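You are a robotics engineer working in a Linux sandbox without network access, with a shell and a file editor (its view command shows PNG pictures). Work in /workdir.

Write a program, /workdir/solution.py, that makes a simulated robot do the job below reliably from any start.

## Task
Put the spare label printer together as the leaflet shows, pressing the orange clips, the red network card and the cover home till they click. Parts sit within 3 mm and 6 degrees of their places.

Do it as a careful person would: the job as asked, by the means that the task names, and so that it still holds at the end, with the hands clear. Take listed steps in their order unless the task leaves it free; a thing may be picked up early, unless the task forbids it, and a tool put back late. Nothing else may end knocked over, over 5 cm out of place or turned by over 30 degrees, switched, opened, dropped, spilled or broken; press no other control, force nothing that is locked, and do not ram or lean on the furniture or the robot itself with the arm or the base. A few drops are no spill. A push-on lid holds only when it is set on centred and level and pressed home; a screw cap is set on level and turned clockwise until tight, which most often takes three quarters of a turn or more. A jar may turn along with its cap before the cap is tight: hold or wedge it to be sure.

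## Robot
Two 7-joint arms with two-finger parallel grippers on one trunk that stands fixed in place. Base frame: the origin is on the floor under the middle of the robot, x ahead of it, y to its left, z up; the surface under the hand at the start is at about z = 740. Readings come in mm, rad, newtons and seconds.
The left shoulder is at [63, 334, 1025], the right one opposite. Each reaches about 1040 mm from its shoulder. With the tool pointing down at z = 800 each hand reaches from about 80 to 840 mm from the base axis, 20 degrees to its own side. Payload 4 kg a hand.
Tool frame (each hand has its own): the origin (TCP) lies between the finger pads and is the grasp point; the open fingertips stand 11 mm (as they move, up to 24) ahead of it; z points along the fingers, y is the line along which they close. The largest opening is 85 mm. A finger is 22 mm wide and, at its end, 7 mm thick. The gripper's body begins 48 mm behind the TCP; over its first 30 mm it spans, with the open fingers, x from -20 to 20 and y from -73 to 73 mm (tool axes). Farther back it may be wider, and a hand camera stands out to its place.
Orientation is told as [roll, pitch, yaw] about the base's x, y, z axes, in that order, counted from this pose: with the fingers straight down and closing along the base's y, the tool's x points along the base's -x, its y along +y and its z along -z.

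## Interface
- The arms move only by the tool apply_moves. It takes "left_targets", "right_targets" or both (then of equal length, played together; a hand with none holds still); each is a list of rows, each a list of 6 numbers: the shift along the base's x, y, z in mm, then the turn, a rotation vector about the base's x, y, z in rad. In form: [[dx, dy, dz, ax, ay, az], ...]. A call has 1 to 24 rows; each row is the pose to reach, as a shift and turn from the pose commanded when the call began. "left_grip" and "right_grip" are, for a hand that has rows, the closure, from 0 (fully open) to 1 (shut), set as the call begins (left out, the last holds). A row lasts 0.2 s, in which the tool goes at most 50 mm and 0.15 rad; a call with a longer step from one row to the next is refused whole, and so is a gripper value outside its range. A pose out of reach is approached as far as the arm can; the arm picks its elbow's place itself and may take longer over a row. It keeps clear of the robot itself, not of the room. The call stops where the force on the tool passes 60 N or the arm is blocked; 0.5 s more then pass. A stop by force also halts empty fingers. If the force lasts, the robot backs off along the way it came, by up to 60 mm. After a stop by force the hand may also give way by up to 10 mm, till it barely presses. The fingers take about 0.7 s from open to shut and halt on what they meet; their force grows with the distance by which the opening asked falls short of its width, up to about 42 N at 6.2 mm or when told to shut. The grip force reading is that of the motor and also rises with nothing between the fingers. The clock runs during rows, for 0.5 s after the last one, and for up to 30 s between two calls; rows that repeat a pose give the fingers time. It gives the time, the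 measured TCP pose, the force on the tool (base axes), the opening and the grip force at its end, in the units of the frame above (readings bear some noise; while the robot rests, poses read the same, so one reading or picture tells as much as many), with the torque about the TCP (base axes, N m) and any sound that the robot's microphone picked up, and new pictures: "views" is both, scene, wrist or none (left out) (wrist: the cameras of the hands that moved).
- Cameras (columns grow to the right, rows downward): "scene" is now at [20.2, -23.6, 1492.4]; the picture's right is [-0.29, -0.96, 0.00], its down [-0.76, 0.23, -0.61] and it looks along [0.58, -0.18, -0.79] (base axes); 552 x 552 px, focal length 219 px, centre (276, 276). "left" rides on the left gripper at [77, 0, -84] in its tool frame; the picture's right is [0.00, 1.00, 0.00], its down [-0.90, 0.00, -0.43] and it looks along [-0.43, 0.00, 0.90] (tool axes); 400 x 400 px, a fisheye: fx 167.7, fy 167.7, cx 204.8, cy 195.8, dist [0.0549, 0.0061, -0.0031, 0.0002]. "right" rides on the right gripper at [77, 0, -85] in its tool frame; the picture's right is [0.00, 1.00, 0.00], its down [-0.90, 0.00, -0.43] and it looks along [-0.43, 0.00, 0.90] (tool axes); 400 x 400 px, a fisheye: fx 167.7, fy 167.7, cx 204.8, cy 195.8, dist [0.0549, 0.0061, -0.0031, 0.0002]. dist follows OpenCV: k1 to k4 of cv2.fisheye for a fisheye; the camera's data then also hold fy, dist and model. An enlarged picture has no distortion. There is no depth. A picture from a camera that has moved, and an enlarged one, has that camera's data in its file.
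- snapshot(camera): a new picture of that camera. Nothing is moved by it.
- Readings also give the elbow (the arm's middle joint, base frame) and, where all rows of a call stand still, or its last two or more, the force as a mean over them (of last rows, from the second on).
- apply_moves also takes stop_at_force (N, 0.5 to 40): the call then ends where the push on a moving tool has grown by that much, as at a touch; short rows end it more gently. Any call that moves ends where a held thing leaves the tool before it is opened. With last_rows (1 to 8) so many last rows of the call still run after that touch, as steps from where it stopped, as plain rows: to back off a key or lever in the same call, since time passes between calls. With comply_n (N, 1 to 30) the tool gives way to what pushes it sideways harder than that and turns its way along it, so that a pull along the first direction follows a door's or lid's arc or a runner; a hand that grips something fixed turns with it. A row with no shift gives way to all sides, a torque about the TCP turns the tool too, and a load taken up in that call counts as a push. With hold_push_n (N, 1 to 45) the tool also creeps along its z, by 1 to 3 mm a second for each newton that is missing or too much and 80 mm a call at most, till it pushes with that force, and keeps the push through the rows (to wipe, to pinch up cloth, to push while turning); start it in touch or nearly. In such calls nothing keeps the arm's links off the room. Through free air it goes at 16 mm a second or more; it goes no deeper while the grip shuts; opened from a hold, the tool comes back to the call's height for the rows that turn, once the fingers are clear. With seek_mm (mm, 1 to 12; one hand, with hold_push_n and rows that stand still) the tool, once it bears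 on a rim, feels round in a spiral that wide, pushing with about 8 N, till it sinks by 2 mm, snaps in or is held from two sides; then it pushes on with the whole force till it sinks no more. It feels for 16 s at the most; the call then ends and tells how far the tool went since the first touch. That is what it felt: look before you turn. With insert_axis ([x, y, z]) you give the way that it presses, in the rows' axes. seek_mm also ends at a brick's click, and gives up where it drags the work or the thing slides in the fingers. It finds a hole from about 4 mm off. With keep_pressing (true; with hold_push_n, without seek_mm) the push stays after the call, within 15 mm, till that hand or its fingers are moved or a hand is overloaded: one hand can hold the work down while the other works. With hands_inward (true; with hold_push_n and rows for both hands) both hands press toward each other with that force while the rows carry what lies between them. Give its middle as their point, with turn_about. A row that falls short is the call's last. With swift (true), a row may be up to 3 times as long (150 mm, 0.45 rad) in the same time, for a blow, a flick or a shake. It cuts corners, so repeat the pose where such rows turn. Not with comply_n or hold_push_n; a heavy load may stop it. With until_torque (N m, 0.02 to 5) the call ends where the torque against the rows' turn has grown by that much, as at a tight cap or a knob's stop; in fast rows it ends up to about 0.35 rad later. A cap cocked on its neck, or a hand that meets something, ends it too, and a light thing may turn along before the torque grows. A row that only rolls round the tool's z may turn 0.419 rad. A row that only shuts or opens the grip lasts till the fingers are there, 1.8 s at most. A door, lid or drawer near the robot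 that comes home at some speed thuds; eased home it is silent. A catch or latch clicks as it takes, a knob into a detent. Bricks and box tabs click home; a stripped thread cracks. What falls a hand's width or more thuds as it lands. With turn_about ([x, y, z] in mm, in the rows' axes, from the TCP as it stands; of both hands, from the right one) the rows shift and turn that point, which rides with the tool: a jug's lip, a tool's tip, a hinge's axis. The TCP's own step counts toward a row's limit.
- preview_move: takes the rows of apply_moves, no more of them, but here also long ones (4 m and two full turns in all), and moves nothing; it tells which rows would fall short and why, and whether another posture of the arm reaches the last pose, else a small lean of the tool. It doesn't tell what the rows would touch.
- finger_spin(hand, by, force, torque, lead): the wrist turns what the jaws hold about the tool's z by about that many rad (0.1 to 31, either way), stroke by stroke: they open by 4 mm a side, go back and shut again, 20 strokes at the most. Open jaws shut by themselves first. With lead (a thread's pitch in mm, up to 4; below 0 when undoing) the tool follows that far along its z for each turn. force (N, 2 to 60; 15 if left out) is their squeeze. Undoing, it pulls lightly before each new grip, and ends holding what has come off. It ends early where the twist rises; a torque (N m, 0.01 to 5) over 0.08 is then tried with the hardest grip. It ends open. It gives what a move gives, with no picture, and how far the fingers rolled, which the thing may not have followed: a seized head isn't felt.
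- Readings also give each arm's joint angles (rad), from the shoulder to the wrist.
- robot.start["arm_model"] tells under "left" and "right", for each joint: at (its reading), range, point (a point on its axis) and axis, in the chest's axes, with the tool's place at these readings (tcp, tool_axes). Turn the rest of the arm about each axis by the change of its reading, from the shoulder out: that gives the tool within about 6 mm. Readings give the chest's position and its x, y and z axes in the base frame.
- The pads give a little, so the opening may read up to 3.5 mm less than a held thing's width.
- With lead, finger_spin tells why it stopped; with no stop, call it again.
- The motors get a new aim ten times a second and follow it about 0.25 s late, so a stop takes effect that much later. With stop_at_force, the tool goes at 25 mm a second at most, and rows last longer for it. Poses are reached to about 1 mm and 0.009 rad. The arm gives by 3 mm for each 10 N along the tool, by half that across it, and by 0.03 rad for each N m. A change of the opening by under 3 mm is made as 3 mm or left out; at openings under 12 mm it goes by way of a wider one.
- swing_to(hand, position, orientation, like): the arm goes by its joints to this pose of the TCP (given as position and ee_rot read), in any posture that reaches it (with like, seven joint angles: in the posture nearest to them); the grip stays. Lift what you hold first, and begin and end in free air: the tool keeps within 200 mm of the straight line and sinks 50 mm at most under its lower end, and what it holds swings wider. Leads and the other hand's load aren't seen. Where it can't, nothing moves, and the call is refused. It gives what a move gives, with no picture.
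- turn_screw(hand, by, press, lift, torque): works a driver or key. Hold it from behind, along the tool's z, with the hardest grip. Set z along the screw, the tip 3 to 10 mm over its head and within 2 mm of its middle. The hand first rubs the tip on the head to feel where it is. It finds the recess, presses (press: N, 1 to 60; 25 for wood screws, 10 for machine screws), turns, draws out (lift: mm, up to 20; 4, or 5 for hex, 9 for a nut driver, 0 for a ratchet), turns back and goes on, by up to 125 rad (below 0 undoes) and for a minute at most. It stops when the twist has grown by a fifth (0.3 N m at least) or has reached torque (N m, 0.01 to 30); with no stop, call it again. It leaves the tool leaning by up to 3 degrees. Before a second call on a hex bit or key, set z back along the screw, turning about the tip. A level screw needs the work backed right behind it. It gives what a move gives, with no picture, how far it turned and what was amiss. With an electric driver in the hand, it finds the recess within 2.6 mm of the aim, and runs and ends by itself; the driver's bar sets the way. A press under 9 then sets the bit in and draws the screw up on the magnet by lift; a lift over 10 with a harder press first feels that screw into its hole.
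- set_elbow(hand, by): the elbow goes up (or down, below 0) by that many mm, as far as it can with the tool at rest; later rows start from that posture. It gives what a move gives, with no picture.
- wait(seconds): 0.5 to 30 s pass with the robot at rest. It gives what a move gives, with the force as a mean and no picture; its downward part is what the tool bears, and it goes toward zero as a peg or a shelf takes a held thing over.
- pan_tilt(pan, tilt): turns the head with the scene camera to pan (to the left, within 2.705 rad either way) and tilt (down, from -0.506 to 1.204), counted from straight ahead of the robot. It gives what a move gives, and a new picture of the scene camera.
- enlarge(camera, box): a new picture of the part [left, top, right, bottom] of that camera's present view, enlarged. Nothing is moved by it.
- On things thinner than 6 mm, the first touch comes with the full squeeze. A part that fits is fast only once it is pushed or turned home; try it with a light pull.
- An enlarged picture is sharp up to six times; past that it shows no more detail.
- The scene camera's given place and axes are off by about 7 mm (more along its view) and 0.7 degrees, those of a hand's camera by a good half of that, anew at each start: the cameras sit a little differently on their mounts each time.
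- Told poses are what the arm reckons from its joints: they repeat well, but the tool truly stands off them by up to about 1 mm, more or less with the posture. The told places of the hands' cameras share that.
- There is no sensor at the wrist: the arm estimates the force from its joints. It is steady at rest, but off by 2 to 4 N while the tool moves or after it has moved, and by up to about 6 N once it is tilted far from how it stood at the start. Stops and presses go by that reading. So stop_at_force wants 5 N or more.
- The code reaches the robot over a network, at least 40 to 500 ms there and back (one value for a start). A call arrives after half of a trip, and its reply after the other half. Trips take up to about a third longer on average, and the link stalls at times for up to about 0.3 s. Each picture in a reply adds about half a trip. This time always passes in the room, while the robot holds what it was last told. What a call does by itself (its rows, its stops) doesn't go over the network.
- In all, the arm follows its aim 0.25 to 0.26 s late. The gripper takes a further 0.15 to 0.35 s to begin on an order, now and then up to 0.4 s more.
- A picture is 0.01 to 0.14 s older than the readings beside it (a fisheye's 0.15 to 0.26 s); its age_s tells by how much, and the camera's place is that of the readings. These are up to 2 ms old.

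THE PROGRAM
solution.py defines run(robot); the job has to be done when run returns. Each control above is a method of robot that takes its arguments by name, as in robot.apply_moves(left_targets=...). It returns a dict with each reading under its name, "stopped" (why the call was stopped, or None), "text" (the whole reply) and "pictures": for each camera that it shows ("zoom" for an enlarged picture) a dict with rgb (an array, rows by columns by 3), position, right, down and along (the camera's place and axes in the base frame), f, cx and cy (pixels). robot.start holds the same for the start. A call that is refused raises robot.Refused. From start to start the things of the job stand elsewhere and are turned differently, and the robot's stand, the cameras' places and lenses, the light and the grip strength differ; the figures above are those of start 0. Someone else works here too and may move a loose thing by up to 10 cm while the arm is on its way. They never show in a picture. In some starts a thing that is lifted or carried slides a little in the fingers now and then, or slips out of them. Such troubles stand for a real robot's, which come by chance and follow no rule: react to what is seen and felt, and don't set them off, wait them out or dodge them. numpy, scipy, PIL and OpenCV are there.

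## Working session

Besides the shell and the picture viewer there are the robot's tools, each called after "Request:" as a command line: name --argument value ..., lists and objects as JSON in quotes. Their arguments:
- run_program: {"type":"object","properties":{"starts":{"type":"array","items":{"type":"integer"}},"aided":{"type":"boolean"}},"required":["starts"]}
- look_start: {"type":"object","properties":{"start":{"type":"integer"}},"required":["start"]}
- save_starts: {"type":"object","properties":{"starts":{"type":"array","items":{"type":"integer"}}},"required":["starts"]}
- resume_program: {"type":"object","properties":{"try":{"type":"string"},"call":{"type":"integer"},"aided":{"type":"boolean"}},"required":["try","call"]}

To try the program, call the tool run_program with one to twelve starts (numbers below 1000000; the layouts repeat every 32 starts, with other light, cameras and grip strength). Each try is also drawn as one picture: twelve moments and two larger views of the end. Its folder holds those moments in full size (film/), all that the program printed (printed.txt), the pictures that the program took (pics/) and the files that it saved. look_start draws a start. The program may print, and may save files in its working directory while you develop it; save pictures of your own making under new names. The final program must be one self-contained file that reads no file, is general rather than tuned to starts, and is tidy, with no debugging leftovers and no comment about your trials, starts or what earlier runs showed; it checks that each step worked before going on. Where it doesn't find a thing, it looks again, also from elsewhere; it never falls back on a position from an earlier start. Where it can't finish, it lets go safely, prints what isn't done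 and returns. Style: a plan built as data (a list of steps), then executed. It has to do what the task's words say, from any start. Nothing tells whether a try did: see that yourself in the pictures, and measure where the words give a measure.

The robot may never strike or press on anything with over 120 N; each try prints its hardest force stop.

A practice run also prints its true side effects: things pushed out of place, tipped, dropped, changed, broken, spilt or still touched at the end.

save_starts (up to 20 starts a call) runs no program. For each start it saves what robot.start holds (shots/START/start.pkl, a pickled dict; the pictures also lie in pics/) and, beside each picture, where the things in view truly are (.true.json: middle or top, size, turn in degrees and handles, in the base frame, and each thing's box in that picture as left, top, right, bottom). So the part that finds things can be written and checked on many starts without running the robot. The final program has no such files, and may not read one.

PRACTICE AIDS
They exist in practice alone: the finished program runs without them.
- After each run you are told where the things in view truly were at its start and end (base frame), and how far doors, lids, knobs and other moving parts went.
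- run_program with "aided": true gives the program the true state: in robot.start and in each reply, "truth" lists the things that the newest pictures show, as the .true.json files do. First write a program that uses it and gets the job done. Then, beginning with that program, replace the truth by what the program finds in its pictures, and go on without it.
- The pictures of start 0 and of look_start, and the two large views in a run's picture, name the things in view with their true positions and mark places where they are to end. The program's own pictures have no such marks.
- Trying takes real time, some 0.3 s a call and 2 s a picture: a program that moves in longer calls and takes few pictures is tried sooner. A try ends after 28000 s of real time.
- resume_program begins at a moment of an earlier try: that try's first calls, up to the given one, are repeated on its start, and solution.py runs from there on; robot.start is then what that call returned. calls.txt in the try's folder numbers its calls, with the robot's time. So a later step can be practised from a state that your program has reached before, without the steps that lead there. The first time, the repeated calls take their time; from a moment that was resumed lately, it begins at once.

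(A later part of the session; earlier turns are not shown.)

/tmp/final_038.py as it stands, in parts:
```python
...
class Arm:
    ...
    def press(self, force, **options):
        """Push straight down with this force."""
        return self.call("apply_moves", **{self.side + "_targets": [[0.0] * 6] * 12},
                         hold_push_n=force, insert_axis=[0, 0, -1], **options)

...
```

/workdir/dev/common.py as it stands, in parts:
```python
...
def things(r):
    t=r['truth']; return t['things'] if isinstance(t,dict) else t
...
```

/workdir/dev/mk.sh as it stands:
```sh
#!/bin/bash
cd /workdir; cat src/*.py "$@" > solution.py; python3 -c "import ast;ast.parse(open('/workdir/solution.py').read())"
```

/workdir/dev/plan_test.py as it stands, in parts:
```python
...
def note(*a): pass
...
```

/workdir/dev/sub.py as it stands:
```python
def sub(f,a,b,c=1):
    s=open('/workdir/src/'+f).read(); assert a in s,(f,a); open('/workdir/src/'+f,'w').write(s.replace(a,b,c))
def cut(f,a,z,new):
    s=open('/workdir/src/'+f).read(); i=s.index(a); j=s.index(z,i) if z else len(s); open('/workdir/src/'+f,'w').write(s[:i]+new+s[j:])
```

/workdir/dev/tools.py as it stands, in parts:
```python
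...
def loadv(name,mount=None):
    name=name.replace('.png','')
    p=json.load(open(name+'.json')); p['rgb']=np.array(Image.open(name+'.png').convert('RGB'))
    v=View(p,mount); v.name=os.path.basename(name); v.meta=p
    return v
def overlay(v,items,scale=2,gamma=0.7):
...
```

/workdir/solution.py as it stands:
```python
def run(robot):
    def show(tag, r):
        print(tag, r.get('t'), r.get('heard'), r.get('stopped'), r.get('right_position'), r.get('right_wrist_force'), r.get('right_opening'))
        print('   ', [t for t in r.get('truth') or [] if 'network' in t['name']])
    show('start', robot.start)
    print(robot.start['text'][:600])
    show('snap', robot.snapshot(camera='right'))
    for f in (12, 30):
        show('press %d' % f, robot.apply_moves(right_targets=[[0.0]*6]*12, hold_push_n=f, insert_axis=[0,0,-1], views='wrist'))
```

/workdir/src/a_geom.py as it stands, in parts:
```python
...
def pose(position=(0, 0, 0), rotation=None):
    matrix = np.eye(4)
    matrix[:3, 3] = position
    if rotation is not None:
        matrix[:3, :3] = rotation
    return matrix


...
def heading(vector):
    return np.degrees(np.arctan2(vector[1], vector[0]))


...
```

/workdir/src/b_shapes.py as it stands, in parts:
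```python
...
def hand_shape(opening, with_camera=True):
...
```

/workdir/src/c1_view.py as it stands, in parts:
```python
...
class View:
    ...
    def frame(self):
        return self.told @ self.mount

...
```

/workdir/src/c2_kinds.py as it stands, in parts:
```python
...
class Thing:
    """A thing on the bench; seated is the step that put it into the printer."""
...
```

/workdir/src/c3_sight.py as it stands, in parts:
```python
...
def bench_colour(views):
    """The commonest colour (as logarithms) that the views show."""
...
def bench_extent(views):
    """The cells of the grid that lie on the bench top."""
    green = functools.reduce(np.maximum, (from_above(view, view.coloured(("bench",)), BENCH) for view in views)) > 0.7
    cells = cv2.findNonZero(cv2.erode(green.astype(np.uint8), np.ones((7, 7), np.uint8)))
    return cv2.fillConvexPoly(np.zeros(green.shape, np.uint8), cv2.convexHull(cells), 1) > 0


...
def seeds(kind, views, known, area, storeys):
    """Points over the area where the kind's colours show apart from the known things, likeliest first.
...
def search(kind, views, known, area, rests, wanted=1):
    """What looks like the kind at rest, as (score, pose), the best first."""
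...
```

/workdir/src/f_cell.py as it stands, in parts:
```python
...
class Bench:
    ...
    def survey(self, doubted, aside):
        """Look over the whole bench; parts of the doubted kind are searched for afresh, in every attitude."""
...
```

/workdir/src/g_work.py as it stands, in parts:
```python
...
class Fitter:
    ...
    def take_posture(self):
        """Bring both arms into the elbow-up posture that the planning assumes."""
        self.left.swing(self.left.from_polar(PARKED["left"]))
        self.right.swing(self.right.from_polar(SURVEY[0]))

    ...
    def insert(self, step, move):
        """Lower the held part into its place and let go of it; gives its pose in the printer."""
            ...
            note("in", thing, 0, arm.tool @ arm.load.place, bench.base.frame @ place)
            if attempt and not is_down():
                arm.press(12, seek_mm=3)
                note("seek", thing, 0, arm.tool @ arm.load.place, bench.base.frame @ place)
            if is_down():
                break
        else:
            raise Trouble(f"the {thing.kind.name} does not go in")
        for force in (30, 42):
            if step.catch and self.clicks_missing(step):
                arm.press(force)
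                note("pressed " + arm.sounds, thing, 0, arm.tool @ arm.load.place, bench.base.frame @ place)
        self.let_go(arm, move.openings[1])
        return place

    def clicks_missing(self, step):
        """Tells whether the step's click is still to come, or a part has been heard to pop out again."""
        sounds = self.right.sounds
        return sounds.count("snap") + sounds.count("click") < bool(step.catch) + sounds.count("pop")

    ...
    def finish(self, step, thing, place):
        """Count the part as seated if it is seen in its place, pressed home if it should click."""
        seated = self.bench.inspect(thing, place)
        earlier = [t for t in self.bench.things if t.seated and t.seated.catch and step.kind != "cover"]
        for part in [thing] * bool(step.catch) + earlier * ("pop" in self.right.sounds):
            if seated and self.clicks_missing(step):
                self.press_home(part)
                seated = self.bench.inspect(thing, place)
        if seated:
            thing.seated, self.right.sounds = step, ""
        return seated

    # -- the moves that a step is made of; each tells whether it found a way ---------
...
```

Request:
resume_program --try "038_start20" --call 788 --aided true

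```text
start 20: the program ran to its end; ended at 1393 s after 3 calls; force stops 0; side effects: spare card is still touched; picture: runs/039_start20/film.png
truly, at the start (base frame, mm): spare printer base middle [580.0, -299.0, 767.0], turned -96.0 degrees; platen roller middle [529.0, -103.0, 757.0], turned 0.0 degrees; print head middle [762.0, -258.0, 751.0], turned -175.0 degrees; peel bar middle [589.0, -1.0, 754.0], turned -6.0 degrees; narrow label roll middle [705.0, -105.0, 777.0], turned 0.0 degrees; roll guide middle [430.0, -84.0, 767.0], turned -62.0 degrees; roll guide middle [443.0, 46.0, 767.0], turned -132.0 degrees; battery pack middle [407.0, -422.0, 768.0], turned -120.0 degrees; bearing clip middle [474.0, -571.0, 748.0], turned -127.0 degrees; bearing clip middle [601.0, -428.0, 748.0], turned -117.0 degrees; network card middle [668.0, 74.0, 746.0], turned -6.0 degrees; spare printer cover middle [639.0, -572.0, 771.0], turned -101.0 degrees; thumb nut middle [515.0, 178.0, 748.0], turned 90.0 degrees; thumb nut middle [573.0, 178.0, 748.0], turned 90.0 degrees; parts board middle [630.0, -105.0, 746.0], turned -90.0 degrees; thumb nut middle [515.0, 238.0, 748.0], turned 90.0 degrees
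truly, at the end (base frame, mm): spare printer base middle [580.0, -299.0, 767.0], turned -96.0 degrees; platen roller middle [526.0, -291.0, 772.0], turned -6.0 degrees; print head middle [543.0, -295.0, 791.0], turned -97.0 degrees; peel bar middle [489.0, -288.0, 766.0], turned -97.0 degrees; narrow label roll middle [629.0, -304.0, 792.0], turned -7.0 degrees; roll guide middle [633.0, -268.0, 779.0], turned 84.0 degrees; roll guide middle [626.0, -341.0, 779.0], turned -97.0 degrees; battery pack middle [407.0, -422.0, 768.0], turned -120.0 degrees; bearing clip middle [521.0, -338.0, 789.0], turned -96.0 degrees; bearing clip middle [531.0, -247.0, 789.0], turned -96.0 degrees; network card middle [637.0, -243.0, 778.0], turned 84.0 degrees; spare printer cover middle [639.0, -572.0, 771.0], turned -101.0 degrees; parts board middle [630.0, -105.0, 746.0], turned -90.0 degrees; leaflet middle [919.0, -320.0, 873.0], turned -90.0 degrees; thumb nut middle [515.0, 238.0, 748.0], turned 90.0 degrees; guide rail middle [640.0, 355.0, 756.0], turned 0.0 degrees
start 1386.8 snap None [636.4, -246.1, 804.6] [1.0, 2.1, 7.1] 35.9
    [{'name': 'network card', 'centre': [636.0, -243.0, 779.0], 'size': [12.0, 36.0, 52.0], 'yaw': 84.0, 'tilt': 0, 'foot_top_z': [753.0, 805.0]}]
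t: 1386.8
left_position: [434.0, 395.9, 1050.5]
left_ee_rot: [-0.002, -0.002, -2.967]
left_wrist_force: [0.1, -0.5, 2.0]
left_moment: [0.05, 0.07, 0.03]
left_opening: 85.3
left_grasp_force: 0.0
left_joint angles: [-0.126, 0.18, 0.063, 1.644, -0.01, 1.319, 0.016]
left_elbow: [135.0, 345.0, 1438.9]
right_position: [636.4, -246.1, 804.6]
right_ee_rot: [-0.002, 0.002, 1.47]
right_wrist_force: [1.0, 2.1, 7.1]
right_moment: [0.17, 0.22, 0.08]
right_opening: 35.9
right_grasp_force: 37.8
right_joint angles: [0.244, 0.88, 0.194, 1.306, -0.178, 0.972, -1.691]
right_elbow: [376.9, -256.9, 1292.0]
right j
snap None None None None None None
    [{'name': 'network card', 'centre': [636.0, -243.0, 779.0], 'size': [12.0, 36.0, 52.0], 'yaw': 84.0, 'tilt': 0, 'foot_top_z': [753.0, 805.0]}]
press 12 1390.0 None None [636.5, -246.0, 803.8] [-0.3, 2.3, 10.5] 35.9
    [{'name': 'network card', 'centre': [636.0, -243.0, 778.0], 'size': [12.0, 36.0, 52.0], 'yaw': 84.0, 'tilt': 0, 'foot_top_z': [752.0, 804.0]}]
press 30 1393.1 None None [636.7, -246.1, 803.6] [-7.4, 1.0, 29.4] 35.9
    [{'name': 'network card', 'centre': [637.0, -243.0, 778.0], 'size': [12.0, 36.0, 52.0], 'yaw': 84.0, 'tilt': 0, 'foot_top_z': [752.0, 804.0]}]
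```

```bash
cd /workdir; cp /tmp/final_038.py solution.py; python3 - <<'E'
import sys; sys.path.insert(0,'dev')
from sub import *
sub('g_work.py','''        for force in (30, 42):
            if step.catch and self.clicks_missing(step):
                arm.press(force)
                note("pressed " + arm.sounds, thing, 0, arm.tool @ arm.load.place, bench.base.frame @ place)
''','''        for force in (30, 42) if step.catch else ():
            arm.press(force)
            note("pressed " + arm.sounds, thing, 0, arm.tool @ arm.load.place, bench.base.frame @ place)
            if not self.clicks_missing(step):
                break
''')
sub('g_work.py','''        if seated:
            thing.seated, self.right.sounds = step, ""
        return seated
''','''        if seated and self.clicks_missing(step):
            print(f"{step.label}: sits in its place and was pressed twice, but no click was heard")
        if seated:
            thing.seated, self.right.sounds = step, ""
''')
E
grep -n "self.finish" src/*.py; cat dev/det.py; cat src/c1_view.py
```

```text
src/g_work.py:252:            self.finish(step, thing, self.insert(step, move))
src/g_work.py:298:            self.finish(step, at_home[0], step.place)
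exec(open('dev/tools.py').read())
def err(kind,F,G):
    if kind.name=='roller': return np.linalg.norm(F[:3,3]-G[:3,3]),np.degrees(np.arccos(np.clip(F[:3,0]@G[:3,0],-1,1)))
    return np.linalg.norm(carry(F,kind.shape.middle)-carry(G,kind.shape.middle)),min(gap(F@pose(rotation=t),G)[1] for t in kind.turns)
for s in map(int,sys.argv[1:]):
    t0=time.time()
    V=dataset(s,'s*'); b=bench_colour(V)
    for v in V: v.bench=b
    A=bench_extent(V); T=fitted(s); known=[]; line=[]
    for kind in KINDS.values():
        n=2 if kind.name in('clip','guide') else 1; t1=time.time()
        found=search(kind,V,known,A,kind.rests[:1],n)
        for k,(sc,F) in enumerate(found):
            e=min([err(kind,F,G) for m,sh,G in T if m==kind.name]+[(999,0)])
            if k<n and sc>LIKELY: known.append(Thing(kind,F)); line.append(f'{kind.name} {sc:.2f}'+(f' !!{e[0]:.0f}/{e[1]:.0f}' if e[0]>2.5 or e[1]>4 else ''))
            elif k<=n: line[-1]+=f' ({sc:.2f})'
    print(s,round(time.time()-t0),'s',', '.join(line),flush=True)
# ---------------------------------------------------------------------------
# Pictures, and fitting shapes to the edges in them
# ---------------------------------------------------------------------------
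class View:
    """A picture with its camera; mount is the camera's true pose seen from its told pose."""

    def __init__(self, picture, mount=None):
        self.rgb = picture["rgb"]
        axes = np.array([picture["right"], picture["down"], picture["along"]], float).T
        self.told = pose(picture["position"], Rotation.from_matrix(axes).as_matrix())
        self.mount = np.eye(4) if mount is None else mount
        self.focal = picture["f"]
        self.centre = np.array([picture["cx"], picture["cy"]]) - 0.5
        self.bend = picture["dist"] if picture.get("model") == "fisheye" else None
        self.screens, self.bench, self.weight = [], None, np.float32(1)

    def tones(self):
        """The picture as it is searched for edges."""
        return cv2.GaussianBlur(np.log(self.rgb.astype(np.float32) + 20), (0, 0), 0.7)

    def logs(self):
        """The picture as its colours are judged."""
        return np.log(cv2.GaussianBlur(self.rgb.astype(np.float32), (0, 0), 1.0) + 4)

    def shares(self):
        return colour_shares(self.logs() - self.bench.astype(np.float32))

    def coloured(self, names):
        """For each pixel, the chance that it has one of these colours."""
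        return self.weight / 255 * sum(self.shares[name] for name in names).astype(np.float32)

    @property
    def frame(self):
        return self.told @ self.mount

    @property
    def eye(self):
        return self.frame[:3, 3]

    def pixels(self, local):
        if self.bend is None:
            return self.centre + self.focal * local[..., :2] / np.maximum(local[..., 2:], 1.0)
        off = np.linalg.norm(local[..., :2], axis=-1, keepdims=True) + 1e-9
        angle = np.arctan2(off, local[..., 2:])
        bent = angle * (1 + sum(k * angle ** (2 * i + 2) for i, k in enumerate(self.bend)))
        return self.centre + self.focal * bent * local[..., :2] / off

    def project(self, points):
        return self.pixels(carry(inv(self.frame), points))

    def rays(self, pixels):
        flat = (np.asarray(pixels, float) - self.centre) / self.focal
        if self.bend is not None:
            bent = np.linalg.norm(flat, axis=-1, keepdims=True) + 1e-9
            angle = bent
            for _ in range(6):
                angle = bent / (1 + sum(k * angle ** (2 * i + 2) for i, k in enumerate(self.bend)))
            flat = flat / bent * np.tan(np.minimum(angle, 1.5))
        return unit(np.concatenate([flat, np.ones_like(flat[..., :1])], -1)) @ self.frame[:3, :3].T

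    def ground(self, pixels, height):
        rays = self.rays(pixels)
        return self.eye + rays * (height - self.eye[2]) / np.minimum(rays[..., 2:], -1e-3)

    def shows(self, pixels, margin=2):
        return np.all((pixels >= margin) & (pixels <= np.array(self.rgb.shape[1::-1]) - 1 - margin), axis=-1)

    def screened(self, points, screens=()):
        """Which of the points lie behind the view's own screens, or the given (shape, pose) pairs."""
        hidden = np.zeros(len(points), bool)
        for shape, frame in (*self.screens, *screens):
            back = inv(frame)
            hidden |= shape.hides(carry(back, self.eye), carry(back, points))
        return hidden


def sample(image, pixels):
    flat = pixels.reshape(len(pixels), -1, 2).astype(np.float32)
    values = cv2.remap(image, flat[..., 0], flat[..., 1], cv2.INTER_LINEAR, borderMode=cv2.BORDER_REPLICATE)
    return values.reshape(pixels.shape[:-1] + image.shape[2:])


class Trace:
    """The visible edge points of a shape in one view, and the picture's edges near each."""

    def __init__(self, view, shape, frame, reach, screens=()):
        chosen = shape.visible_edges(carry(inv(frame), view.eye))
        world = carry(frame, shape.edge_points[chosen])
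        pixels = view.project(world)
        keep = view.shows(pixels, 4)
        keep[keep] = ~view.screened(world[keep], screens)
        chosen, world, pixels = chosen[keep], world[keep], pixels[keep]
        ways = view.project(world + 0.5 * shape.edge_ways[chosen] @ frame[:3, :3].T) - pixels
        self.view, self.points, self.pixels = view, shape.edge_points[chosen], pixels
        self.normals = unit(ways)[:, ::-1] * [1, -1]
        self.scale = 1 / np.linalg.norm(
            np.cross(view.rays(pixels + self.normals), world - view.eye), axis=1)
        self.peaks, self.strengths = np.zeros((2, len(chosen), 4))
        if len(chosen):
            self.find_peaks(unit(ways), int(np.clip(reach * np.median(self.scale), 3, 40)) + 2)

    def find_peaks(self, ways, span):
        steps = np.arange(-span, span + 1.0)
        line = self.pixels[:, None] + steps[None, :, None] * self.normals[:, None]
        profile = sum(sample(self.view.tones(), line + k * ways[:, None]) for k in (-2, -1, 0, 1, 2)) / 5
        slope = np.linalg.norm(profile[:, 2:] - profile[:, :-2], axis=2)
        before, here, after = slope[:, :-2], slope[:, 1:-1], slope[:, 2:]
        height = np.where((here > before) & (here >= after) & self.view.shows(line[:, 2:-2]), here, 0)
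        place = steps[2:-2] + 0.5 * (before - after) / np.minimum(before - 2 * here + after, -1e-6)
        best = np.argsort(-height, axis=1)[:, :4]
        self.peaks = np.take_along_axis(place, best, 1)
        height = np.take_along_axis(height, best, 1)
        self.strengths = np.clip((height - 0.04) / 0.25, 0, 1)

    def offsets(self, frame, mount=None):
        """How far (pixels) each point has moved along its normal, with the shape at this pose."""
        camera = self.view.frame if mount is None else self.view.told @ mount
        moved = self.view.pixels(carry(inv(camera) @ frame, self.points))
        return ((moved - self.pixels) * self.normals).sum(1)

    def pull(self, offsets, width):
        """Each point's miss (mm) from its likeliest edge, and the trust in that edge."""
        miss = (self.peaks - offsets[:, None]) / self.scale[:, None]
        spread = np.maximum(width, 0.7 / self.scale)[:, None]
        trust = self.strengths * np.exp(-0.5 * (miss / spread) ** 2)
        best = trust.argmax(1)[:, None]
        return np.take_along_axis(miss, best, 1)[:, 0], np.take_along_axis(trust, best, 1)[:, 0]


def settle(measure, count, prior, widths):
    """Robust least squares over count numbers that start at zero.

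    measure(values) gives the offsets of each trace; prior holds the numbers' expected spread.
    Returns the numbers, and the share of the edge points that found their edge.
    """
    values = np.zeros(count)
    support = 0.0
    for width in widths:
        traces = measure(values, width)
        if not sum(len(t.points) for t, _ in traces):
            return values, 0.0
        start = values.copy()
        base = [offsets(start) for _, offsets in traces]
        slopes = [np.stack([(offsets(start + 1e-2 * step) - zero) / (1e-2 * t.scale) for step in np.eye(count)], 1)
                  for (t, offsets), zero in zip(traces, base)]
        for _ in range(6):
            matrix, vector = np.diag(1 / prior ** 2), -values / prior ** 2
            trusts = []
            for (trace, _), zero, slope in zip(traces, base, slopes):
                miss, trust = trace.pull(zero + trace.scale * (slope @ (values - start)), width)
                weight = trust / max(width, 0.5) ** 2 / 4
                matrix += slope.T @ (weight[:, None] * slope)
                vector += slope.T @ (weight * miss)
                trusts.append(trust)
            values += np.linalg.solve(matrix, vector)
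        support = sum(map(np.sum, trusts)) / (sum(map(len, trusts)) + 8)
    return values, support


def nudged(frame, pivot, values, axes=np.eye(3)):
    """The pose shifted by values[:3] (mm) and turned by values[3:] (degrees) about the pivot."""
    return pose(pivot + axes @ values[:3], rot(axes @ np.radians(values[3:6]))) @ shifted(frame, -pivot)


# How far off (mm) edges are looked for in the rounds of a fit, and how freely a pose may move (mm, degrees)
FINE = (1.0, 0.5, 0.4, 0.4)
MEDIUM = (2.0, *FINE)
COARSE = (5.0, 3.0, *MEDIUM)
ON_BENCH = np.array([8, 8, 0.01, 0.01, 0.01, 10])
ANY_WAY = np.array([8, 8, 8, 10, 10, 10.0])


def fit(views, shape, frame, freedom=ON_BENCH, widths=(2.0, 1.0, 0.5, 0.4), screens=(), axes=np.eye(3), pivot=None):
    """Refine a shape's pose on the edges in the views; gives the pose and its support (0 to 1).

    freedom holds how far it may be expected to shift along and turn about the axes, at the pivot.
    """
    placed = functools.partial(nudged, frame, carry(frame, shape.middle) if pivot is None else pivot, axes=axes)

    def measure(values, width):
        traces = [Trace(v, shape, placed(values), 2.5 * width, screens) for v in views]
        return [(t, lambda x, t=t: t.offsets(placed(x))) for t in traces]

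    values, support = settle(measure, 6, np.asarray(freedom, float), widths)
    return placed(values), support


def fit_mount(views, shape, frame, mount, widths, screens=()):
    """Refine both a shape's pose on the bench and the camera's mount, from views taken all round it."""
    pivot = carry(frame, shape.middle)

    def remounted(values):
        return mount @ pose(values[6:9], rot(np.radians(values[9:])))

    def measure(values, width):
        for view in views:
            view.mount = remounted(values)
        traces = [Trace(v, shape, nudged(frame, pivot, values), 2.5 * width, screens) for v in views]
        return [(t, lambda x, t=t: t.offsets(nudged(frame, pivot, x), remounted(x))) for t in traces]

    values, support = settle(measure, 12, np.r_[ON_BENCH, 4, 4, 8, 0.6, 0.6, 0.6], widths)
    for view in views:
        view.mount = remounted(values)
    return nudged(frame, pivot, values), remounted(values), support
```

```bash
cd /workdir; cat src/c3_sight.py
```

```text
# ---------------------------------------------------------------------------
# Colours, and finding things by them
# ---------------------------------------------------------------------------
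# Measured against the bench top: hue (degrees), saturation and brightness, then the spreads of
# saturation, of the colour across its hue, and of brightness
COLOURS = {"bench": (-159, 0.27, -0.1, 0.04, 0.025, 0.3), "wood": (-52, 0.37, 0.0, 0.055, 0.035, 0.35),
           "orange": (-52, 0.9, -0.3, 0.25, 0.09, 0.45), "red": (-4, 0.85, -0.4, 0.28, 0.08, 0.4),
           "blue": (138, 0.78, -0.6, 0.18, 0.08, 0.4), "yellow": (-77, 0.85, -0.4, 0.25, 0.15, 0.4),
           "green": (-151, 0.75, -0.4, 0.22, 0.09, 0.4), "teal": (169, 0.54, -0.8, 0.11, 0.05, 0.35),
           "dark": (170, 0.1, -1.15, 0.13, 0.08, 0.33), "slate": (127, 0.1, -0.6, 0.045, 0.04, 0.3),
           "pale": (-52, 0.01, 0.2, 0.07, 0.06, 0.45)}
DARKS, GREYS = ("dark", "slate"), ("pale", "dark", "slate")
SEEN_AS = {"dark": DARKS, "grey": GREYS, "steel": GREYS, "paper": ("pale", "slate"),
           "sheet": (*GREYS, "teal"), "pane": (*DARKS, "teal"), "bore": (*GREYS, "wood"),
           "pine": ("green",), "skirt": ("orange",), "hand": tuple(COLOURS)}
SURE, LIKELY, POSSIBLE = 0.42, 0.25, 0.12
NEUTRAL = np.array([0.25, 0.1])
AREA_LOW, AREA_HIGH, CELL = np.array([200, -1000]), np.array([1100, 300]), 3.0


def looks(colour):
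    return SEEN_AS.get(colour, (colour,))


def chroma(logs):
    return logs[..., [0, 2]] - logs[..., 1:2]


def bench_colour(views):
    """The commonest colour (as logarithms) that the views show."""
    logs = np.vstack([view.logs()[::6, ::6].reshape(-1, 3) for view in views])
    counts, *edges = np.histogram2d(*chroma(logs).T, bins=60, range=[(-0.75, 0.45), (-0.6, 0.6)])
    greenish = np.where(edges[0][1:, None] < -0.12, cv2.GaussianBlur(counts, (0, 0), 1.0), 0)
    peak = np.unravel_index(greenish.argmax(), counts.shape)
    near = np.linalg.norm(chroma(logs) - [edges[0][peak[0]] + 0.01, edges[1][peak[1]] + 0.01], axis=1) < 0.06
    return np.median(logs[near], axis=0)


def colour_shares(logs):
    """For each colour, the chance (in 255ths) that each pixel has it; the logarithms are counted from the bench's."""
    flat, level = chroma(logs) - NEUTRAL.astype(np.float32), logs.mean(2)
    odds = {}
    for name, (hue, saturation, brightness, *spreads) in COLOURS.items():
        along, across = (flat @ rot_z(hue)[:2, :2].astype(np.float32)).transpose(2, 0, 1)
        misses = (along - saturation, across, level - brightness)
        odds[name] = (1 + sum((m / s) ** 2 for m, s in zip(misses, spreads)) / 8) ** -5.5 / float(np.prod(spreads))
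    total = sum(odds.values())
    return {name: (255 * value / total).astype(np.uint8) for name, value in odds.items()}


class Patches:
    """A sample of the surface of a shape as one view shows it, with the colours to be expected."""

    def __init__(self, view, shape, frame, screens=(), count=200):
        eye = carry(inv(frame), view.eye)
        chosen = np.flatnonzero((unit(eye - shape.skin) * shape.skin_normals).sum(1) > 0.15)
        share = min(1.0, count / max(len(chosen), 1))
        chosen = np.random.default_rng(0).permutation(chosen)[:count]
        chosen = chosen[~shape.hides(eye, shape.skin[chosen], 0.02)]
        self.view, self.points, self.colours = view, carry(frame, shape.skin[chosen]), shape.skin_colours[chosen]
        self.areas = shape.skin_normals[chosen] @ frame[:3, :3].T * shape.skin_areas[chosen, None] / share
        self.open = ~view.screened(self.points, screens)

    def agreement(self, shifts):
        """For each shift of the shape, as solid angles: what shows its own colour, what is in view, the whole."""
        points = self.points + shifts[:, None]
        rays, pixels = self.view.eye - points, self.view.project(points)
        whole = (rays * self.areas).sum(2) / (rays ** 2).sum(2) ** 1.5
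        seen = whole * self.open * self.view.shows(pixels)
        good = np.zeros(len(shifts))
        for colour in np.unique(self.colours):
            mine = self.colours == colour
            good += (sample(self.view.coloured(looks(colour)), pixels[:, mine]) * seen[:, mine]).sum(1)
        return good, seen.sum(1), whole.sum(1)


def coverage(views, shape, frame, screens):
    """Over all the views: how much of the shape shows its own colours, how much is in view, and the whole."""
    return np.sum([Patches(v, shape, frame, screens, 500).agreement(np.zeros((1, 3))) for v in views], 0)[:, 0]


def likeness(views, shape, frame, screens, least):
    """The share of the shape's surface that shows its own colours; less if under the least share is in view."""
    good, seen, whole = coverage(views, shape, frame, screens)
    return float(good / max(seen, least * whole / len(views), 1e-9))


def apartness(views, shape, frame, screens):
    """The share of the rim round the shape that shows bare bench or board, where no known thing is."""
    bare, count, prior = 0.0, 0.0, 50.0
    for view in views:
        reach = int(5 * view.focal / np.linalg.norm(view.eye - carry(frame, shape.middle))) + 3
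        rim = silhouettes(view, [(shape, frame)], reach) & ~silhouettes(view, [(shape, frame)], 3)
        free = rim & ~silhouettes(view, [*view.screens, *screens], max(reach // 3, 3))
        bare, count = bare + view.coloured(("bench", "wood"))[free].sum(), count + free.sum()
        prior += 0.03 * rim.sum()
    return float((bare + 0.8 * prior) / (count + prior))


def lattice(reach, first=X, second=Y, count=7):
    ticks = np.linspace(-reach, reach, count)
    return (ticks[:, None, None] * first + ticks[None, :, None] * second).reshape(-1, 3)


def best_shift(views, shape, frame, shifts, screens=()):
    """The shift with which the shape best covers its colours, as (merit, pose)."""
    good, seen, _ = np.sum([Patches(v, shape, frame, screens).agreement(shifts) for v in views], axis=0)
    merit = good - (1 + (shape.radius / 150) ** 2) * (seen - good)
    return merit.max(), shifted(frame, shifts[merit.argmax()])


def screens_of(things):
    """The things that may hide another, as (shape, pose) pairs."""
    return [(thing.shape, thing.frame) for thing in things if thing.kind.name != "board"]


def silhouettes(view, screens, margin=2, colours=COLOURS):
    """Which pixels the (shape, pose) pairs cover with parts that may look like these colours."""
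    mask = np.zeros(view.rgb.shape[:2], np.uint8)
    for shape, frame in screens:
        for prism in shape.prisms:
            local = carry(inv(view.frame) @ frame, prism.corners)
            if local[:, 2].max() > 10 and set(looks(prism.colour)) & set(colours):
                pixels = np.clip(view.pixels(local), -2e4, 2e4).round().astype(np.int32)
                cv2.fillConvexPoly(mask, cv2.convexHull(pixels), 1)
    return cv2.dilate(mask, np.ones((2 * margin + 1,) * 2, np.uint8)) > 0


def grid_lens(view, level):
    """The matrix that takes cells of the bench's grid, raised to this height, to pixels of the view."""
    cells = np.array([[0, CELL, AREA_LOW[0]], [CELL, 0, AREA_LOW[1]], [0, 0, level], [0, 0, 1]])
    lens = np.array([[view.focal, 0, view.centre[0]], [0, view.focal, view.centre[1]], [0, 0, 1]])
    return lens @ inv(view.frame)[:3] @ cells


def from_above(view, image, level):
    """An image of the view, laid out on the bench's grid at this height."""
    size = ((AREA_HIGH - AREA_LOW) / CELL).astype(int)[::-1]
    return cv2.warpPerspective(image, grid_lens(view, level), tuple(size),
                               flags=cv2.INTER_LINEAR | cv2.WARP_INVERSE_MAP)


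def bench_extent(views):
    """The cells of the grid that lie on the bench top."""
    green = functools.reduce(np.maximum, (from_above(view, view.coloured(("bench",)), BENCH) for view in views)) > 0.7
    cells = cv2.findNonZero(cv2.erode(green.astype(np.uint8), np.ones((7, 7), np.uint8)))
    return cv2.fillConvexPoly(np.zeros(green.shape, np.uint8), cv2.convexHull(cells), 1) > 0


def lies_within(area, point):
    cell = ((point[:2] - AREA_LOW) // CELL).astype(int)
    return bool(np.all((cell >= 0) & (cell < area.shape)) and area[tuple(cell)])


def seeds(kind, views, known, area, storeys):
    """Points over the area where the kind's colours show apart from the known things, likeliest first.

    Each storey is a list of heights that are judged together.
    """
    extent = np.sort(kind.shape.high - kind.shape.low)
    votes = {height: np.zeros((*area.shape, 2), np.float32) for heights in storeys for height in heights}
    for view in views:
        open_pixels = (~silhouettes(view, view.screens + screens_of(known), 2, kind.marks)).astype(np.float32)
        if kind.grips:
            open_pixels *= cv2.warpPerspective(area.astype(np.uint8), grid_lens(view, BENCH), open_pixels.shape[::-1])
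        layer = cv2.blur(np.dstack([view.coloured(kind.marks) * open_pixels, open_pixels]), (3, 3))
        for height in votes:
            votes[height] += from_above(view, layer, BENCH + height)
    area = area & (AREA_LOW[0] + CELL * np.arange(len(area))[:, None] > 650 * (kind.name == "leaflet"))

    def warmth(height):
        share = votes[height][..., 0] / (votes[height][..., 1] + 0.3)
        return cv2.GaussianBlur((area * share) ** 2, (0, 0), extent[1] / 4 / CELL)

    heat = np.dstack([sum(map(warmth, heights)) for heights in storeys])
    span = int(extent[2] / CELL) | 1
    peaks = np.argwhere((heat == ndimage.maximum_filter(heat, (span, span, 7))) & (heat > 0.02))
    return [np.r_[AREA_LOW + CELL * peak[:2], BENCH + storeys[peak[2]][0]]
            for peak in sorted(peaks, key=lambda p: -heat[tuple(p)])]


def best_views(views, shape, place, screens, count):
    """The views that show most of what may stand at a place."""
    points = place + lattice(0.6 * shape.radius, count=5)
    shown = np.array([(v.shows(v.project(points)) & ~v.screened(points, screens)).mean() for v in views])
    merit = shown / np.sqrt([np.linalg.norm(v.eye - place) for v in views])
    return [views[i] for i in np.argsort(-merit)[:count] if shown[i] > 0.4 * shown.max()]


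def neighbours(things, place, reach):
    return [t for t in things if np.linalg.norm((t.middle - place)[:2]) < t.shape.radius + reach]


def support_level(place, known):
    """The height of what a thing at this place stands on."""
    for thing in known:
        top = {"board": 7.0, "base": FLOOR}.get(thing.kind.name)
        if top and np.all(np.abs(carry(inv(thing.frame), np.r_[place[:2], BENCH])[:2]) < thing.shape.high[:2]):
            return BENCH + top
    return BENCH


def guesses(kind, views, place, level, rests, screens):
    """The poses about a place that best cover the kind's colours."""
    shape, found = kind.shape, []
    for up in rests:
        turn = upright(up)
        twofold = any(np.allclose(turn @ same @ turn.T, rot_z(180), atol=0.01) for same in kind.turns)
        yaws = range(-120, -59, 10) if kind.name == "leaflet" else range(0, 180 if twofold else 360, 15)
        ring = [best_shift(views, shape, resting(shape, rot_z(yaw) @ turn, place, level),
                           lattice(0.5 * shape.radius), screens) for yaw in yaws]
        found += [here for i, here in enumerate(ring) if here[0] >= max(ring[i - 1][0], ring[(i + 1) % len(ring)][0])]
    for _, frame in sorted(found, key=lambda item: -item[0])[:2 + len(rests)]:
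        for step in (6.0, 2.0, 0.7)[:2 + (shape.radius > 100)]:
            turned = [nudged(frame, carry(frame, shape.middle), np.r_[0, 0, 0, 0, 0, k * step]) for k in (-1, 0, 1)]
            _, frame = best_of(best_shift(views, shape, f, lattice(step / 36 * shape.radius), screens) for f in turned)
        yield frame


def judge(views, shape, frame, freedom, widths, screens, least=0.6, leeway=0.0, **how):
    """Fit a pose to the edges; gives a score (0 to 1) for edges and colours together, and the pose.

    The leeway is the share of the score that is kept where a sheen washes out all colour.
    """
    frame, support = fit(views, shape, frame, freedom, widths, screens, **how)
    return support * (leeway + (1 - leeway) * likeness(views, shape, frame, screens, least)), frame


def best_of(fits):
    return max(fits, key=lambda item: item[0])


def lying(level):
    """The freedom of a thing that rests at this level; ribs and walls may raise it, the bench top doesn't."""
    return ON_BENCH + np.r_[0, 0, 0.6 * (level > BENCH), 0, 0, 0]


def laid_flat(kind, frame, level):
    """The nearest pose in which the thing rests at the level."""
    ups = [turn @ up for up in kind.rests for turn in kind.turns]
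    turn = upright(frame[:3, :3] @ max(ups, key=lambda up: frame[2, :3] @ up)) @ frame[:3, :3]
    return resting(kind.shape, turn, carry(frame, kind.shape.middle), level)


def squared(kind, frame):
    """The pose of a round part with the spin about its axis taken out."""
    if kind.name in ("roller", "roll") and abs(frame[2, 0]) < 0.9:
        return frame @ pose(rotation=upright(unit(frame[2, :3] * [0, 1, 1])).T)
    return frame


def distinct(kind, found):
    """The finds, the best first, without those that lie in a better one."""
    kept = []
    for score, frame in sorted(found, key=lambda item: -item[0]):
        if all(misfit(kind, frame, other)[0] > 15 for _, other in kept):
            kept.append((score, frame))
    return kept


def plausibility(kind, frame, known):
    """Less than 1 for a part's pose that lies in or reaches into other things, or that nothing holds up."""
    if not kind.grips:
        return 1.0
    near, middle = neighbours(known, frame[:3, 3], 150), carry(frame, kind.shape.middle[None])
    if any(t.shape.distance(carry(inv(t.frame), middle))[0] < -4 for t in near):
        return 0.2
    above = lowest(kind.shape, frame) - BENCH
    apart = kind.shape.distance(carry(inv(frame), cloud_of(near))).min(initial=99)
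    at_rest = above < 3 and gap(frame, laid_flat(kind, frame, BENCH))[1] < 12
    return 1.0 if min(above, apart) > -3 and (at_rest or apart < 4) else 0.55


def likeliest(kind, fits, views, known, screens):
    """The best of the fits, once it is weighed how each stands among the other things."""
    least = 0.5 * best_of(fits)[0]
    return best_of((score * apartness(views, kind.shape, frame, screens) * plausibility(kind, frame, known),
                    squared(kind, frame)) for score, frame in fits if score >= least)


def search(kind, views, known, area, rests, wanted=1):
    """What looks like the kind at rest, as (score, pose), the best first."""
    found = []
    heights = [height for height in (6, 18, 34) if height < np.max(kind.shape.high - kind.shape.low)]
    for *place, _ in seeds(kind, views, known, area, [heights])[:14]:
        if sum(score > SURE for score, _ in found) >= wanted:
            break
        level = support_level(place, known)
        middle = np.r_[place, level + 10]
        screens = screens_of(neighbours(known, middle, kind.shape.radius + 70))
        chosen = best_views(views, kind.shape, middle, screens, 4 if kind.grips else 8)
        if chosen:
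            look = functools.partial(judge, chosen, kind.shape, freedom=lying(level), screens=screens, leeway=0.2)
            widths = (*(w for w in (16.0, 12.0, 8.0, 4.0) if w < kind.shape.radius / 15), *MEDIUM)
            fits = [look(frame, widths=widths) for frame in guesses(kind, chosen, place, level, rests, screens)]
            if kind.grips and best_of(fits)[0] > 0.18:
                fits += [look(laid_flat(kind, other, level), widths=widths)
                         for other in look_alikes(kind, best_of(fits)[1]) for widths in (COARSE, MEDIUM)]
            found = distinct(kind, found + [likeliest(kind, fits, chosen, known, screens)])
    return found


def recall(kind, views, known, frames):
    """How well the views show the kind about each of these poses, as (score, pose)."""
    found = []
    for frame in frames:
        middle = carry(frame, kind.shape.middle)
        screens = screens_of(neighbours(known, middle, kind.shape.radius + 70))
        chosen = best_views(views, kind.shape, middle, screens, 4)
        found.append(judge(chosen, kind.shape, frame, ON_BENCH, COARSE, screens) if chosen else (0, frame))
    return found


def changes(view, earlier):
    """The view with its colours faded wherever it looks as in an earlier one from the same place."""
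    pixels = np.indices(view.rgb.shape[:2]).T.swapaxes(0, 1)[..., ::-1]
    now, before = view.logs(), sample(earlier.logs(), earlier.project(view.ground(pixels, BENCH + 30)))
    before, around = before + np.median(now - before, axis=(0, 1)).astype(np.float32), np.ones((3, 3), np.uint8)
    excess = np.maximum(now - cv2.dilate(before, around), cv2.erode(before, around) - now).max(2)
    faded = copy.copy(view)
    faded.weight = np.clip(cv2.GaussianBlur(excess, (0, 0), 1.0) / 0.12, 0.1, 1)
    return faded


@functools.lru_cache(maxsize=None)
def attitudes(name):
    """Turns about 25 degrees apart that leave no way of lying untried."""
    same = KINDS[name].turns + [rot_x(spin) for spin in range(0, 360, 15) if name == "roller"]
    kept, taken = [], np.zeros((0, 9))
    for turn in Rotation.random(4000, random_state=0).as_matrix():
        if np.all(taken @ turn.ravel() < 1 + 2 * np.cos(np.radians(25))):
            kept.append(turn)
            taken = np.vstack([taken, (turn @ same).reshape(-1, 9)])
    return kept


def block(reach, count):
    return np.array(list(itertools.product(np.linspace(-reach, reach, count), repeat=3)))


@functools.lru_cache(maxsize=None)
def mix_ups(name):
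    """The turns, none of them a symmetry, after which a part fills about the same box."""
    kind = KINDS[name]
    extent, kept = kind.shape.high - kind.shape.low, [np.eye(3)]
    same = kind.turns + [rot_x(spin) for spin in (90, 180, 270) if name == "roller"]
    for turn in Rotation.create_group("O").as_matrix():
        if np.abs(np.abs(turn) @ extent - extent).max() < 7 and not any(
                np.allclose(turn, other @ alike, atol=0.01) for other in kept for alike in same):
            kept.append(turn)
    return kept


def look_alikes(kind, frame):
    """The pose, and the poses that it may be mistaken for."""
    return [frame @ pose(kind.shape.middle - turn @ kind.shape.middle, turn) for turn in mix_ups(kind.name)]


def tumbled_guesses(kind, views, place, screens):
    """The poses about a place, any way up, that best cover the kind's colours."""
    shape = kind.shape
    tried = [best_shift(views, shape, pose(place - turn @ shape.middle, turn), block(0.35 * shape.radius, 5))
             for turn in attitudes(kind.name)]
    for _, frame in sorted(tried, key=lambda item: -item[0])[:10]:
        for step in (12, 8, 5, 3):
            turned = [nudged(frame, carry(frame, shape.middle), np.r_[0, 0, 0, step * axis])
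                      for axis in (0 * X, X, -X, Y, -Y, Z, -Z)]
            _, frame = best_of(best_shift(views, shape, f, block(step / 80 * shape.radius, 3), screens) for f in turned)
        yield frame


def search_tumbled(kind, views, clues, known, places):
    """What looks like the kind lying any way up at the places, as (score, pose); the clues are views to guess by."""
    found = []
    for *place, height in places:
        place = np.r_[place, max(height, support_level(place, known) + np.min(kind.shape.high - kind.shape.low) / 2)]
        screens = screens_of(neighbours(known, place, kind.shape.radius + 70))
        chosen, telling = (best_views(some, kind.shape, place, screens, 4) for some in (views, clues))
        if chosen and telling:
            look = functools.partial(judge, chosen, kind.shape, freedom=ANY_WAY, screens=screens, leeway=0.2)
            fits = [look(frame, widths=COARSE) for frame in tumbled_guesses(kind, telling, place, screens)]
            fits += [look(other, widths=widths)
                     for other in look_alikes(kind, best_of(fits)[1]) for widths in (COARSE, MEDIUM)]
            score, frame = likeliest(kind, fits, chosen, known, screens)
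            found.append((0.9 * score, frame))
            if score > SURE:
                break
    return found


def reconsider(kind, views, frame, known):
    """How a find most likely lies, judged by views taken close round it, as (score, pose)."""
    middle = carry(frame, kind.shape.middle)
    screens, level = screens_of(neighbours(known, middle, kind.shape.radius + 70)), support_level(middle, known)
    look = functools.partial(judge, views, kind.shape, screens=screens, leeway=0.2)
    tries = list(itertools.product(look_alikes(kind, frame), (COARSE, MEDIUM)))
    flat = [look(laid_flat(kind, other, level), lying(level), widths) for other, widths in tries]
    free = [look(other, ANY_WAY, widths) for other, widths in tries]
    found = [likeliest(kind, flat + [(0.9 * score, other) for score, other in free], views, known, screens)]
    if found[0][0] < SURE:
        found += search_tumbled(kind, views, views, known, [middle])
    return best_of(found)


def side_wall(area):
    """Points of a wall along the right end of the bench."""
    edge = AREA_LOW[1] + CELL * np.flatnonzero(area.any(0))[0] - 30
    return np.array([(x, edge, z) for x in range(0, 1100, 20) for z in range(int(BENCH), 1300, 20)])


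def clutter_in(views, known, area):
    """Points that no view shows to be free, where some view shows what is none of the known things."""
    points, layers = [], []
    for view in views:
        bare = view.coloured(("bench",)) > 0.5
        strange = ~bare & ~silhouettes(view, view.screens + [(t.shape, t.frame) for t in known], 6)
        layers.append(np.dstack([bare, strange]).astype(np.uint8) * 100)
    for height in range(3, 40, 6):
        bare, strange = np.max([from_above(v, layer, BENCH + height) for v, layer in zip(views, layers)], 0).T > 70
        taken = cv2.morphologyEx((strange & ~bare & area.T).astype(np.uint8), cv2.MORPH_OPEN, np.ones((3, 3)))
        cells = np.argwhere(taken.T)
        points.append(np.c_[AREA_LOW + CELL * cells, np.full(len(cells), BENCH + height)])
    return np.vstack(points)
```

```bash
cd /workdir; export OMP_NUM_THREADS=1 OPENBLAS_NUM_THREADS=1; cat > dev/base16.py <<'E'
exec(open('dev/tools.py').read())
def note(*a): pass
run_=sys.argv[1]; first=int(sys.argv[2]) if len(sys.argv)>2 else 0
files=sorted(glob.glob(f'runs/{run_}/pics/*_zoom.png'))
st=json.load(open(f'runs/{run_}/pics/000_right.json'))
cam=pose([77,0,-85],np.array([[0,1,0],[-0.9,0,-0.43],[-0.43,0,0.9]]).T)
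cam[:3,:3]=Rotation.from_matrix(cam[:3,:3]).as_matrix()
V=[loadv(f) for f in files[first:first+32]]
for v in V:
    v.tool=v.told@inv(cam); v.screens=[(hand_shape(85,False),v.tool)]
b=bench_colour(V[:28])
for v in V: v.bench=b
A=bench_extent(V[:28])
L=search(KINDS['leaflet'],V[:28],[],A,[Z]); print([(round(s,2),f[:3,3].round()) for s,f in L])
leaf=[Thing(KINDS['leaflet'],f) for _,f in L[:1]]
print(np.round(seeds(KINDS['base'],V[:28],leaf,A,[[6,18,34]])[:6]))
B=search(KINDS['base'],V[:28],leaf,A,[Z])
for s,f in B: print(round(s,2),f[:3,3].round(),round(heading(f[:3,0]),1))
ims=[cv2.resize(overlay(v,[(BASE,B[0][1])],1),(400,400)) for v in V[28:32]]
Image.fromarray(np.hstack(ims)).save('/tmp/m.png')
E
python3 dev/base16.py 038_start16; sed -n 20,30p dev/tools.py
```

```text
[(np.float64(0.38), array([ 895., -260.,  740.]))]
[[ 593. -289.  746.]
 [ 200.  194.  746.]
 [ 998. -520.  746.]
 [ 872.  -34.  746.]
 [ 200. -742.  746.]
 [ 200. -514.  746.]]
0.29 [ 595. -289.  740.] -91.5
0.14 [ 905. -126.  740.] -96.0
0.12 [ 117. -142.  740.] 179.7
0.1 [ 115. -515.  740.] -0.4
0.03 [ 114. -715.  740.] 179.8
0.03 [118. 182. 740.] 179.7
0.01 [501. 296. 740.] -107.1
0.01 [ 630. -886.  740.] -148.2
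0.0 [1087. -472.  740.] 124.9
            x,y=(p+.5)*scale-.5
            if 0<=x<im.shape[1]-1 and 0<=y<im.shape[0]-1: im[int(round(y)),int(round(x))]=cols[k%5]; 
            if scale>=2 and 0<=x<im.shape[1]-2 and 0<=y<im.shape[0]-2: im[int(y):int(y)+2,int(x):int(x)+2]=cols[k%5]
    cv2.putText(im,getattr(v,'name',''),(3,12),0,0.4,(255,255,0))
    return im
def ortho(v,frame,axis,level,r1,r2,ppm=6,gamma=0.6,grid=10):
    a=np.arange(r1[0],r1[1],1/ppm); b=np.arange(r2[1],r2[0],-1/ppm)
    A,B=np.meshgrid(a,b); P=np.zeros(A.shape+(3,)); ac=[i for i in range(3) if i!=axis]
    P[...,ac[0]]=A;P[...,ac[1]]=B;P[...,axis]=level
    px=v.project(carry(frame,P)).astype(np.float32)
    im=cv2.remap(v.rgb,px[...,0],px[...,1],cv2.INTER_CUBIC)
```

View /tmp/m.png

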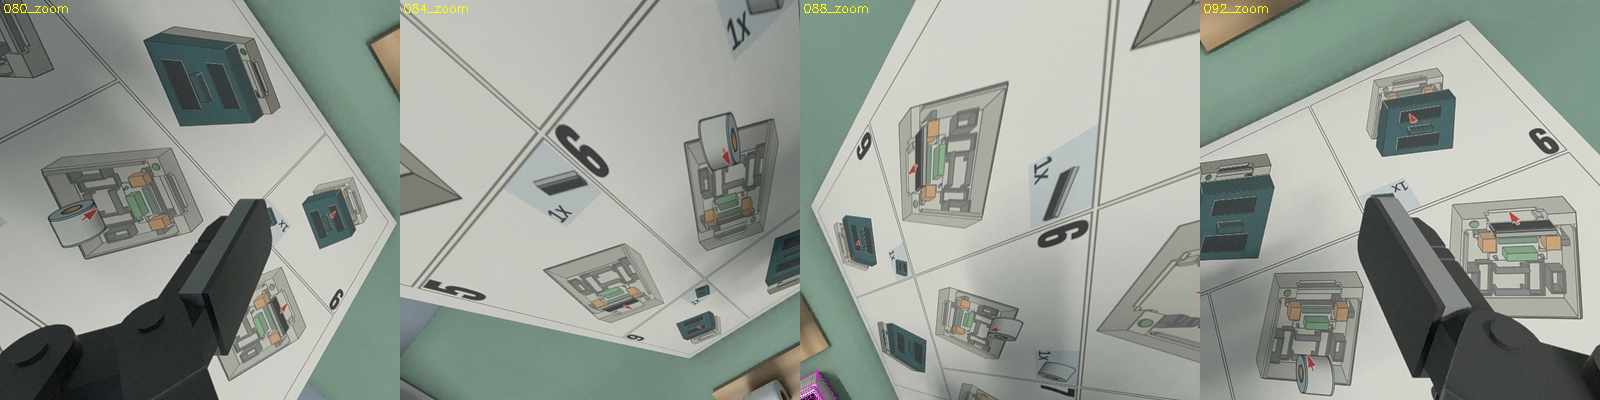

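```bash
cd /workdir; cat > dev/first.py <<'E'


# first look only
def _first(self):
    self.take_posture()
    try:
        self.bench.survey(None, OTHER_SIDES[0])
        print('ok', [(t.kind.name, np.round(t.frame[:2, 3]).astype(int).tolist()) for t in self.bench.things[:2]], len(self.bench.things))
    except Trouble as e:
        print('TROUBLE', e, [(t.kind.name, np.round(t.frame[:2, 3]).astype(int).tolist()) for t in self.bench.things])
    raise SystemExit
Fitter.work = _first
E
dev/mk.sh dev/note.py dev/first.py; grep -n "leaflet" src/*.py; cat dev/show.py; grep -h "find base\|calibrate" runs/03[0-7]*/log.txt | awk '{print $1,$2,$3,$4}' | grep find | awk '{print $4}' | sort -n | tr '\n' ' '
```

```text
src/c2_kinds.py:14:    Kind("leaflet", LEAFLET, ("pale",), [Z], NO_TURN, []),
src/c3_sight.py:169:    area = area & (AREA_LOW[0] + CELL * np.arange(len(area))[:, None] > 650 * (kind.name == "leaflet"))
src/c3_sight.py:209:        yaws = range(-120, -59, 10) if kind.name == "leaflet" else range(0, 180 if twofold else 360, 15)
src/f_cell.py:127:        leaflet = [Thing(KINDS["leaflet"], f) for _, f in search(KINDS["leaflet"], views, [], self.area, [Z])[:1]]
src/f_cell.py:128:        score, frame = (search(KINDS["base"], views, leaflet, self.area, [Z]) or [(0, None)])[0]
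src/f_cell.py:133:            self.things = [self.base, *leaflet]
exec(open('/workdir/dev/tools.py').read())
def note(*a): pass
class Run:
    def __init__(self,name):
        self.dir=glob.glob(f'/workdir/runs/{name}')[0]; self.cases={}; self.metas={}
        with open(self.dir+'/cases.pkl','rb') as f:
            while True:
                try: c=pickle.load(f)
                except EOFError: break
                self.cases[c['n']]=c
                for m in c['views']: self.metas[m['serial']]=m
        self.files=sorted(glob.glob(self.dir+'/pics/*_zoom.png'),key=lambda f:int(os.path.basename(f).split('_')[0]))
    def view(self,serial,mount,bench):
        m=self.metas[serial]; T=m['told']
        v=View(dict(rgb=np.array(Image.open(self.files[serial]).convert('RGB')),position=T[:3,3],right=T[:3,0],down=T[:3,1],along=T[:3,2],f=m['f'],cx=m['centre'][0]+.5,cy=m['centre'][1]+.5),mount)
        v.tool=m['tool']; v.bench=bench; v.serial=serial; v.truth=m['truth']; v.screens=[(hand_shape(round(m['opening']),False),v.tool)]; v.opening=m['opening']
        return v
    def setup(self,n):
        c=self.cases[n]; run=self; queue=[m['serial'] for m in c['views']]
        class A:
            mount=c['mount']; bench=c['bench']; load=None; side='right'; taken=[]
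            tool=c['views'][0]['tool'] if c['views'] else None; opening=c['views'][0]['opening'] if c['views'] else 85
            def enlarge(s,*a): s.taken.append(run.view(queue.pop(0),s.mount,s.bench)); return s.taken[-1]
            close_up=enlarge
            def __getattr__(s,k):
                if k=='lengths': return np.array([420.,400,300])
                if k=='shoulder': return np.array([63.,-334,1025])
                return lambda *a:(np.zeros(6) if k=='polar' else pose((400,-300,1000),HAND_DOWN))
        b=Bench(A(),Counter(s.kind for s in PLAN)); b.travel=lambda *a:None
        for k,f,s in c['before']:
            t=Thing(KINDS[k],f); t.seated=next((p for p in PLAN if p.label==s),s); b.things.append(t)
            if k=='base': b.base=t
        if c['load']: b.arm.load=Load(b.things[c['load'][0]],*c['load'][1:])
        if c['fn']=='survey': b.round_views=[self.view(s,c['mount'],c['bench']) for s in c['round']]
        sv=[x for x in self.cases.values() if x['fn']=='survey' and x['n']<n]
        if sv: b.clutter=sv[-1]['clutter']; b.area=sv[-1]['area']
        args=[b.things[a] if t=='thing' else [self.view(s,c['mount'],c['bench']) for s in a] if t=='views' else a for t,a in c['args']]
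        if c['fn']=='sight_load' and not args: args=[True]
        return b,args
    def replay(self,n):
        b,args=self.setup(n)
        try: r=getattr(b,self.cases[n]['fn'])(*args)
        except Trouble as e: r=e
        return b,args,r
    def subject(self,n):
        c=self.cases[n]
        return c['args'][0][1] if c['fn'] in('sight','inspect') else c['load'][0] if c['fn']=='sight_load' else [k for k,_,_ in c['before']].index('base')
    def pictures(self,n,which=None,size=.6):
        c=self.cases[n]; out=[]
        for k,m in enumerate(c['views']):
            if which is not None and k not in which and len(c['views'])>1: continue
            v=self.view(m['serial'],c['mount_after'],c['bench']); v.name=f"{n} {c['fn']}"
            things=c['after'] if c['fn']=='survey' else [c['after'][self.subject(n)]]
            im=overlay(v,[(KINDS[k].shape,f) for k,f,_ in things],2); out.append(cv2.resize(im,None,fx=size,fy=size,interpolation=cv2.INTER_AREA))
        return out
if __name__=='__main__':
    r=Run(sys.argv[1]); ims=[]
    for a in sys.argv[2:]:
        n,*w=map(int,a.split('.')); ims+=r.pictures(n,w or None)
    grid(ims,3 if len(ims)!=4 else 2)
0.12 0.13 0.13 0.14 0.15 0.17 0.21 0.24 0.24 0.25 0.26 0.27 0.28 0.28 0.28 0.29 0.29 0.29 0.29 0.29 0.30 0.30 0.30 0.31 0.31 0.31 0.33 0.33 0.34 0.34 0.35 0.35 0.39 0.40 0.46 
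```

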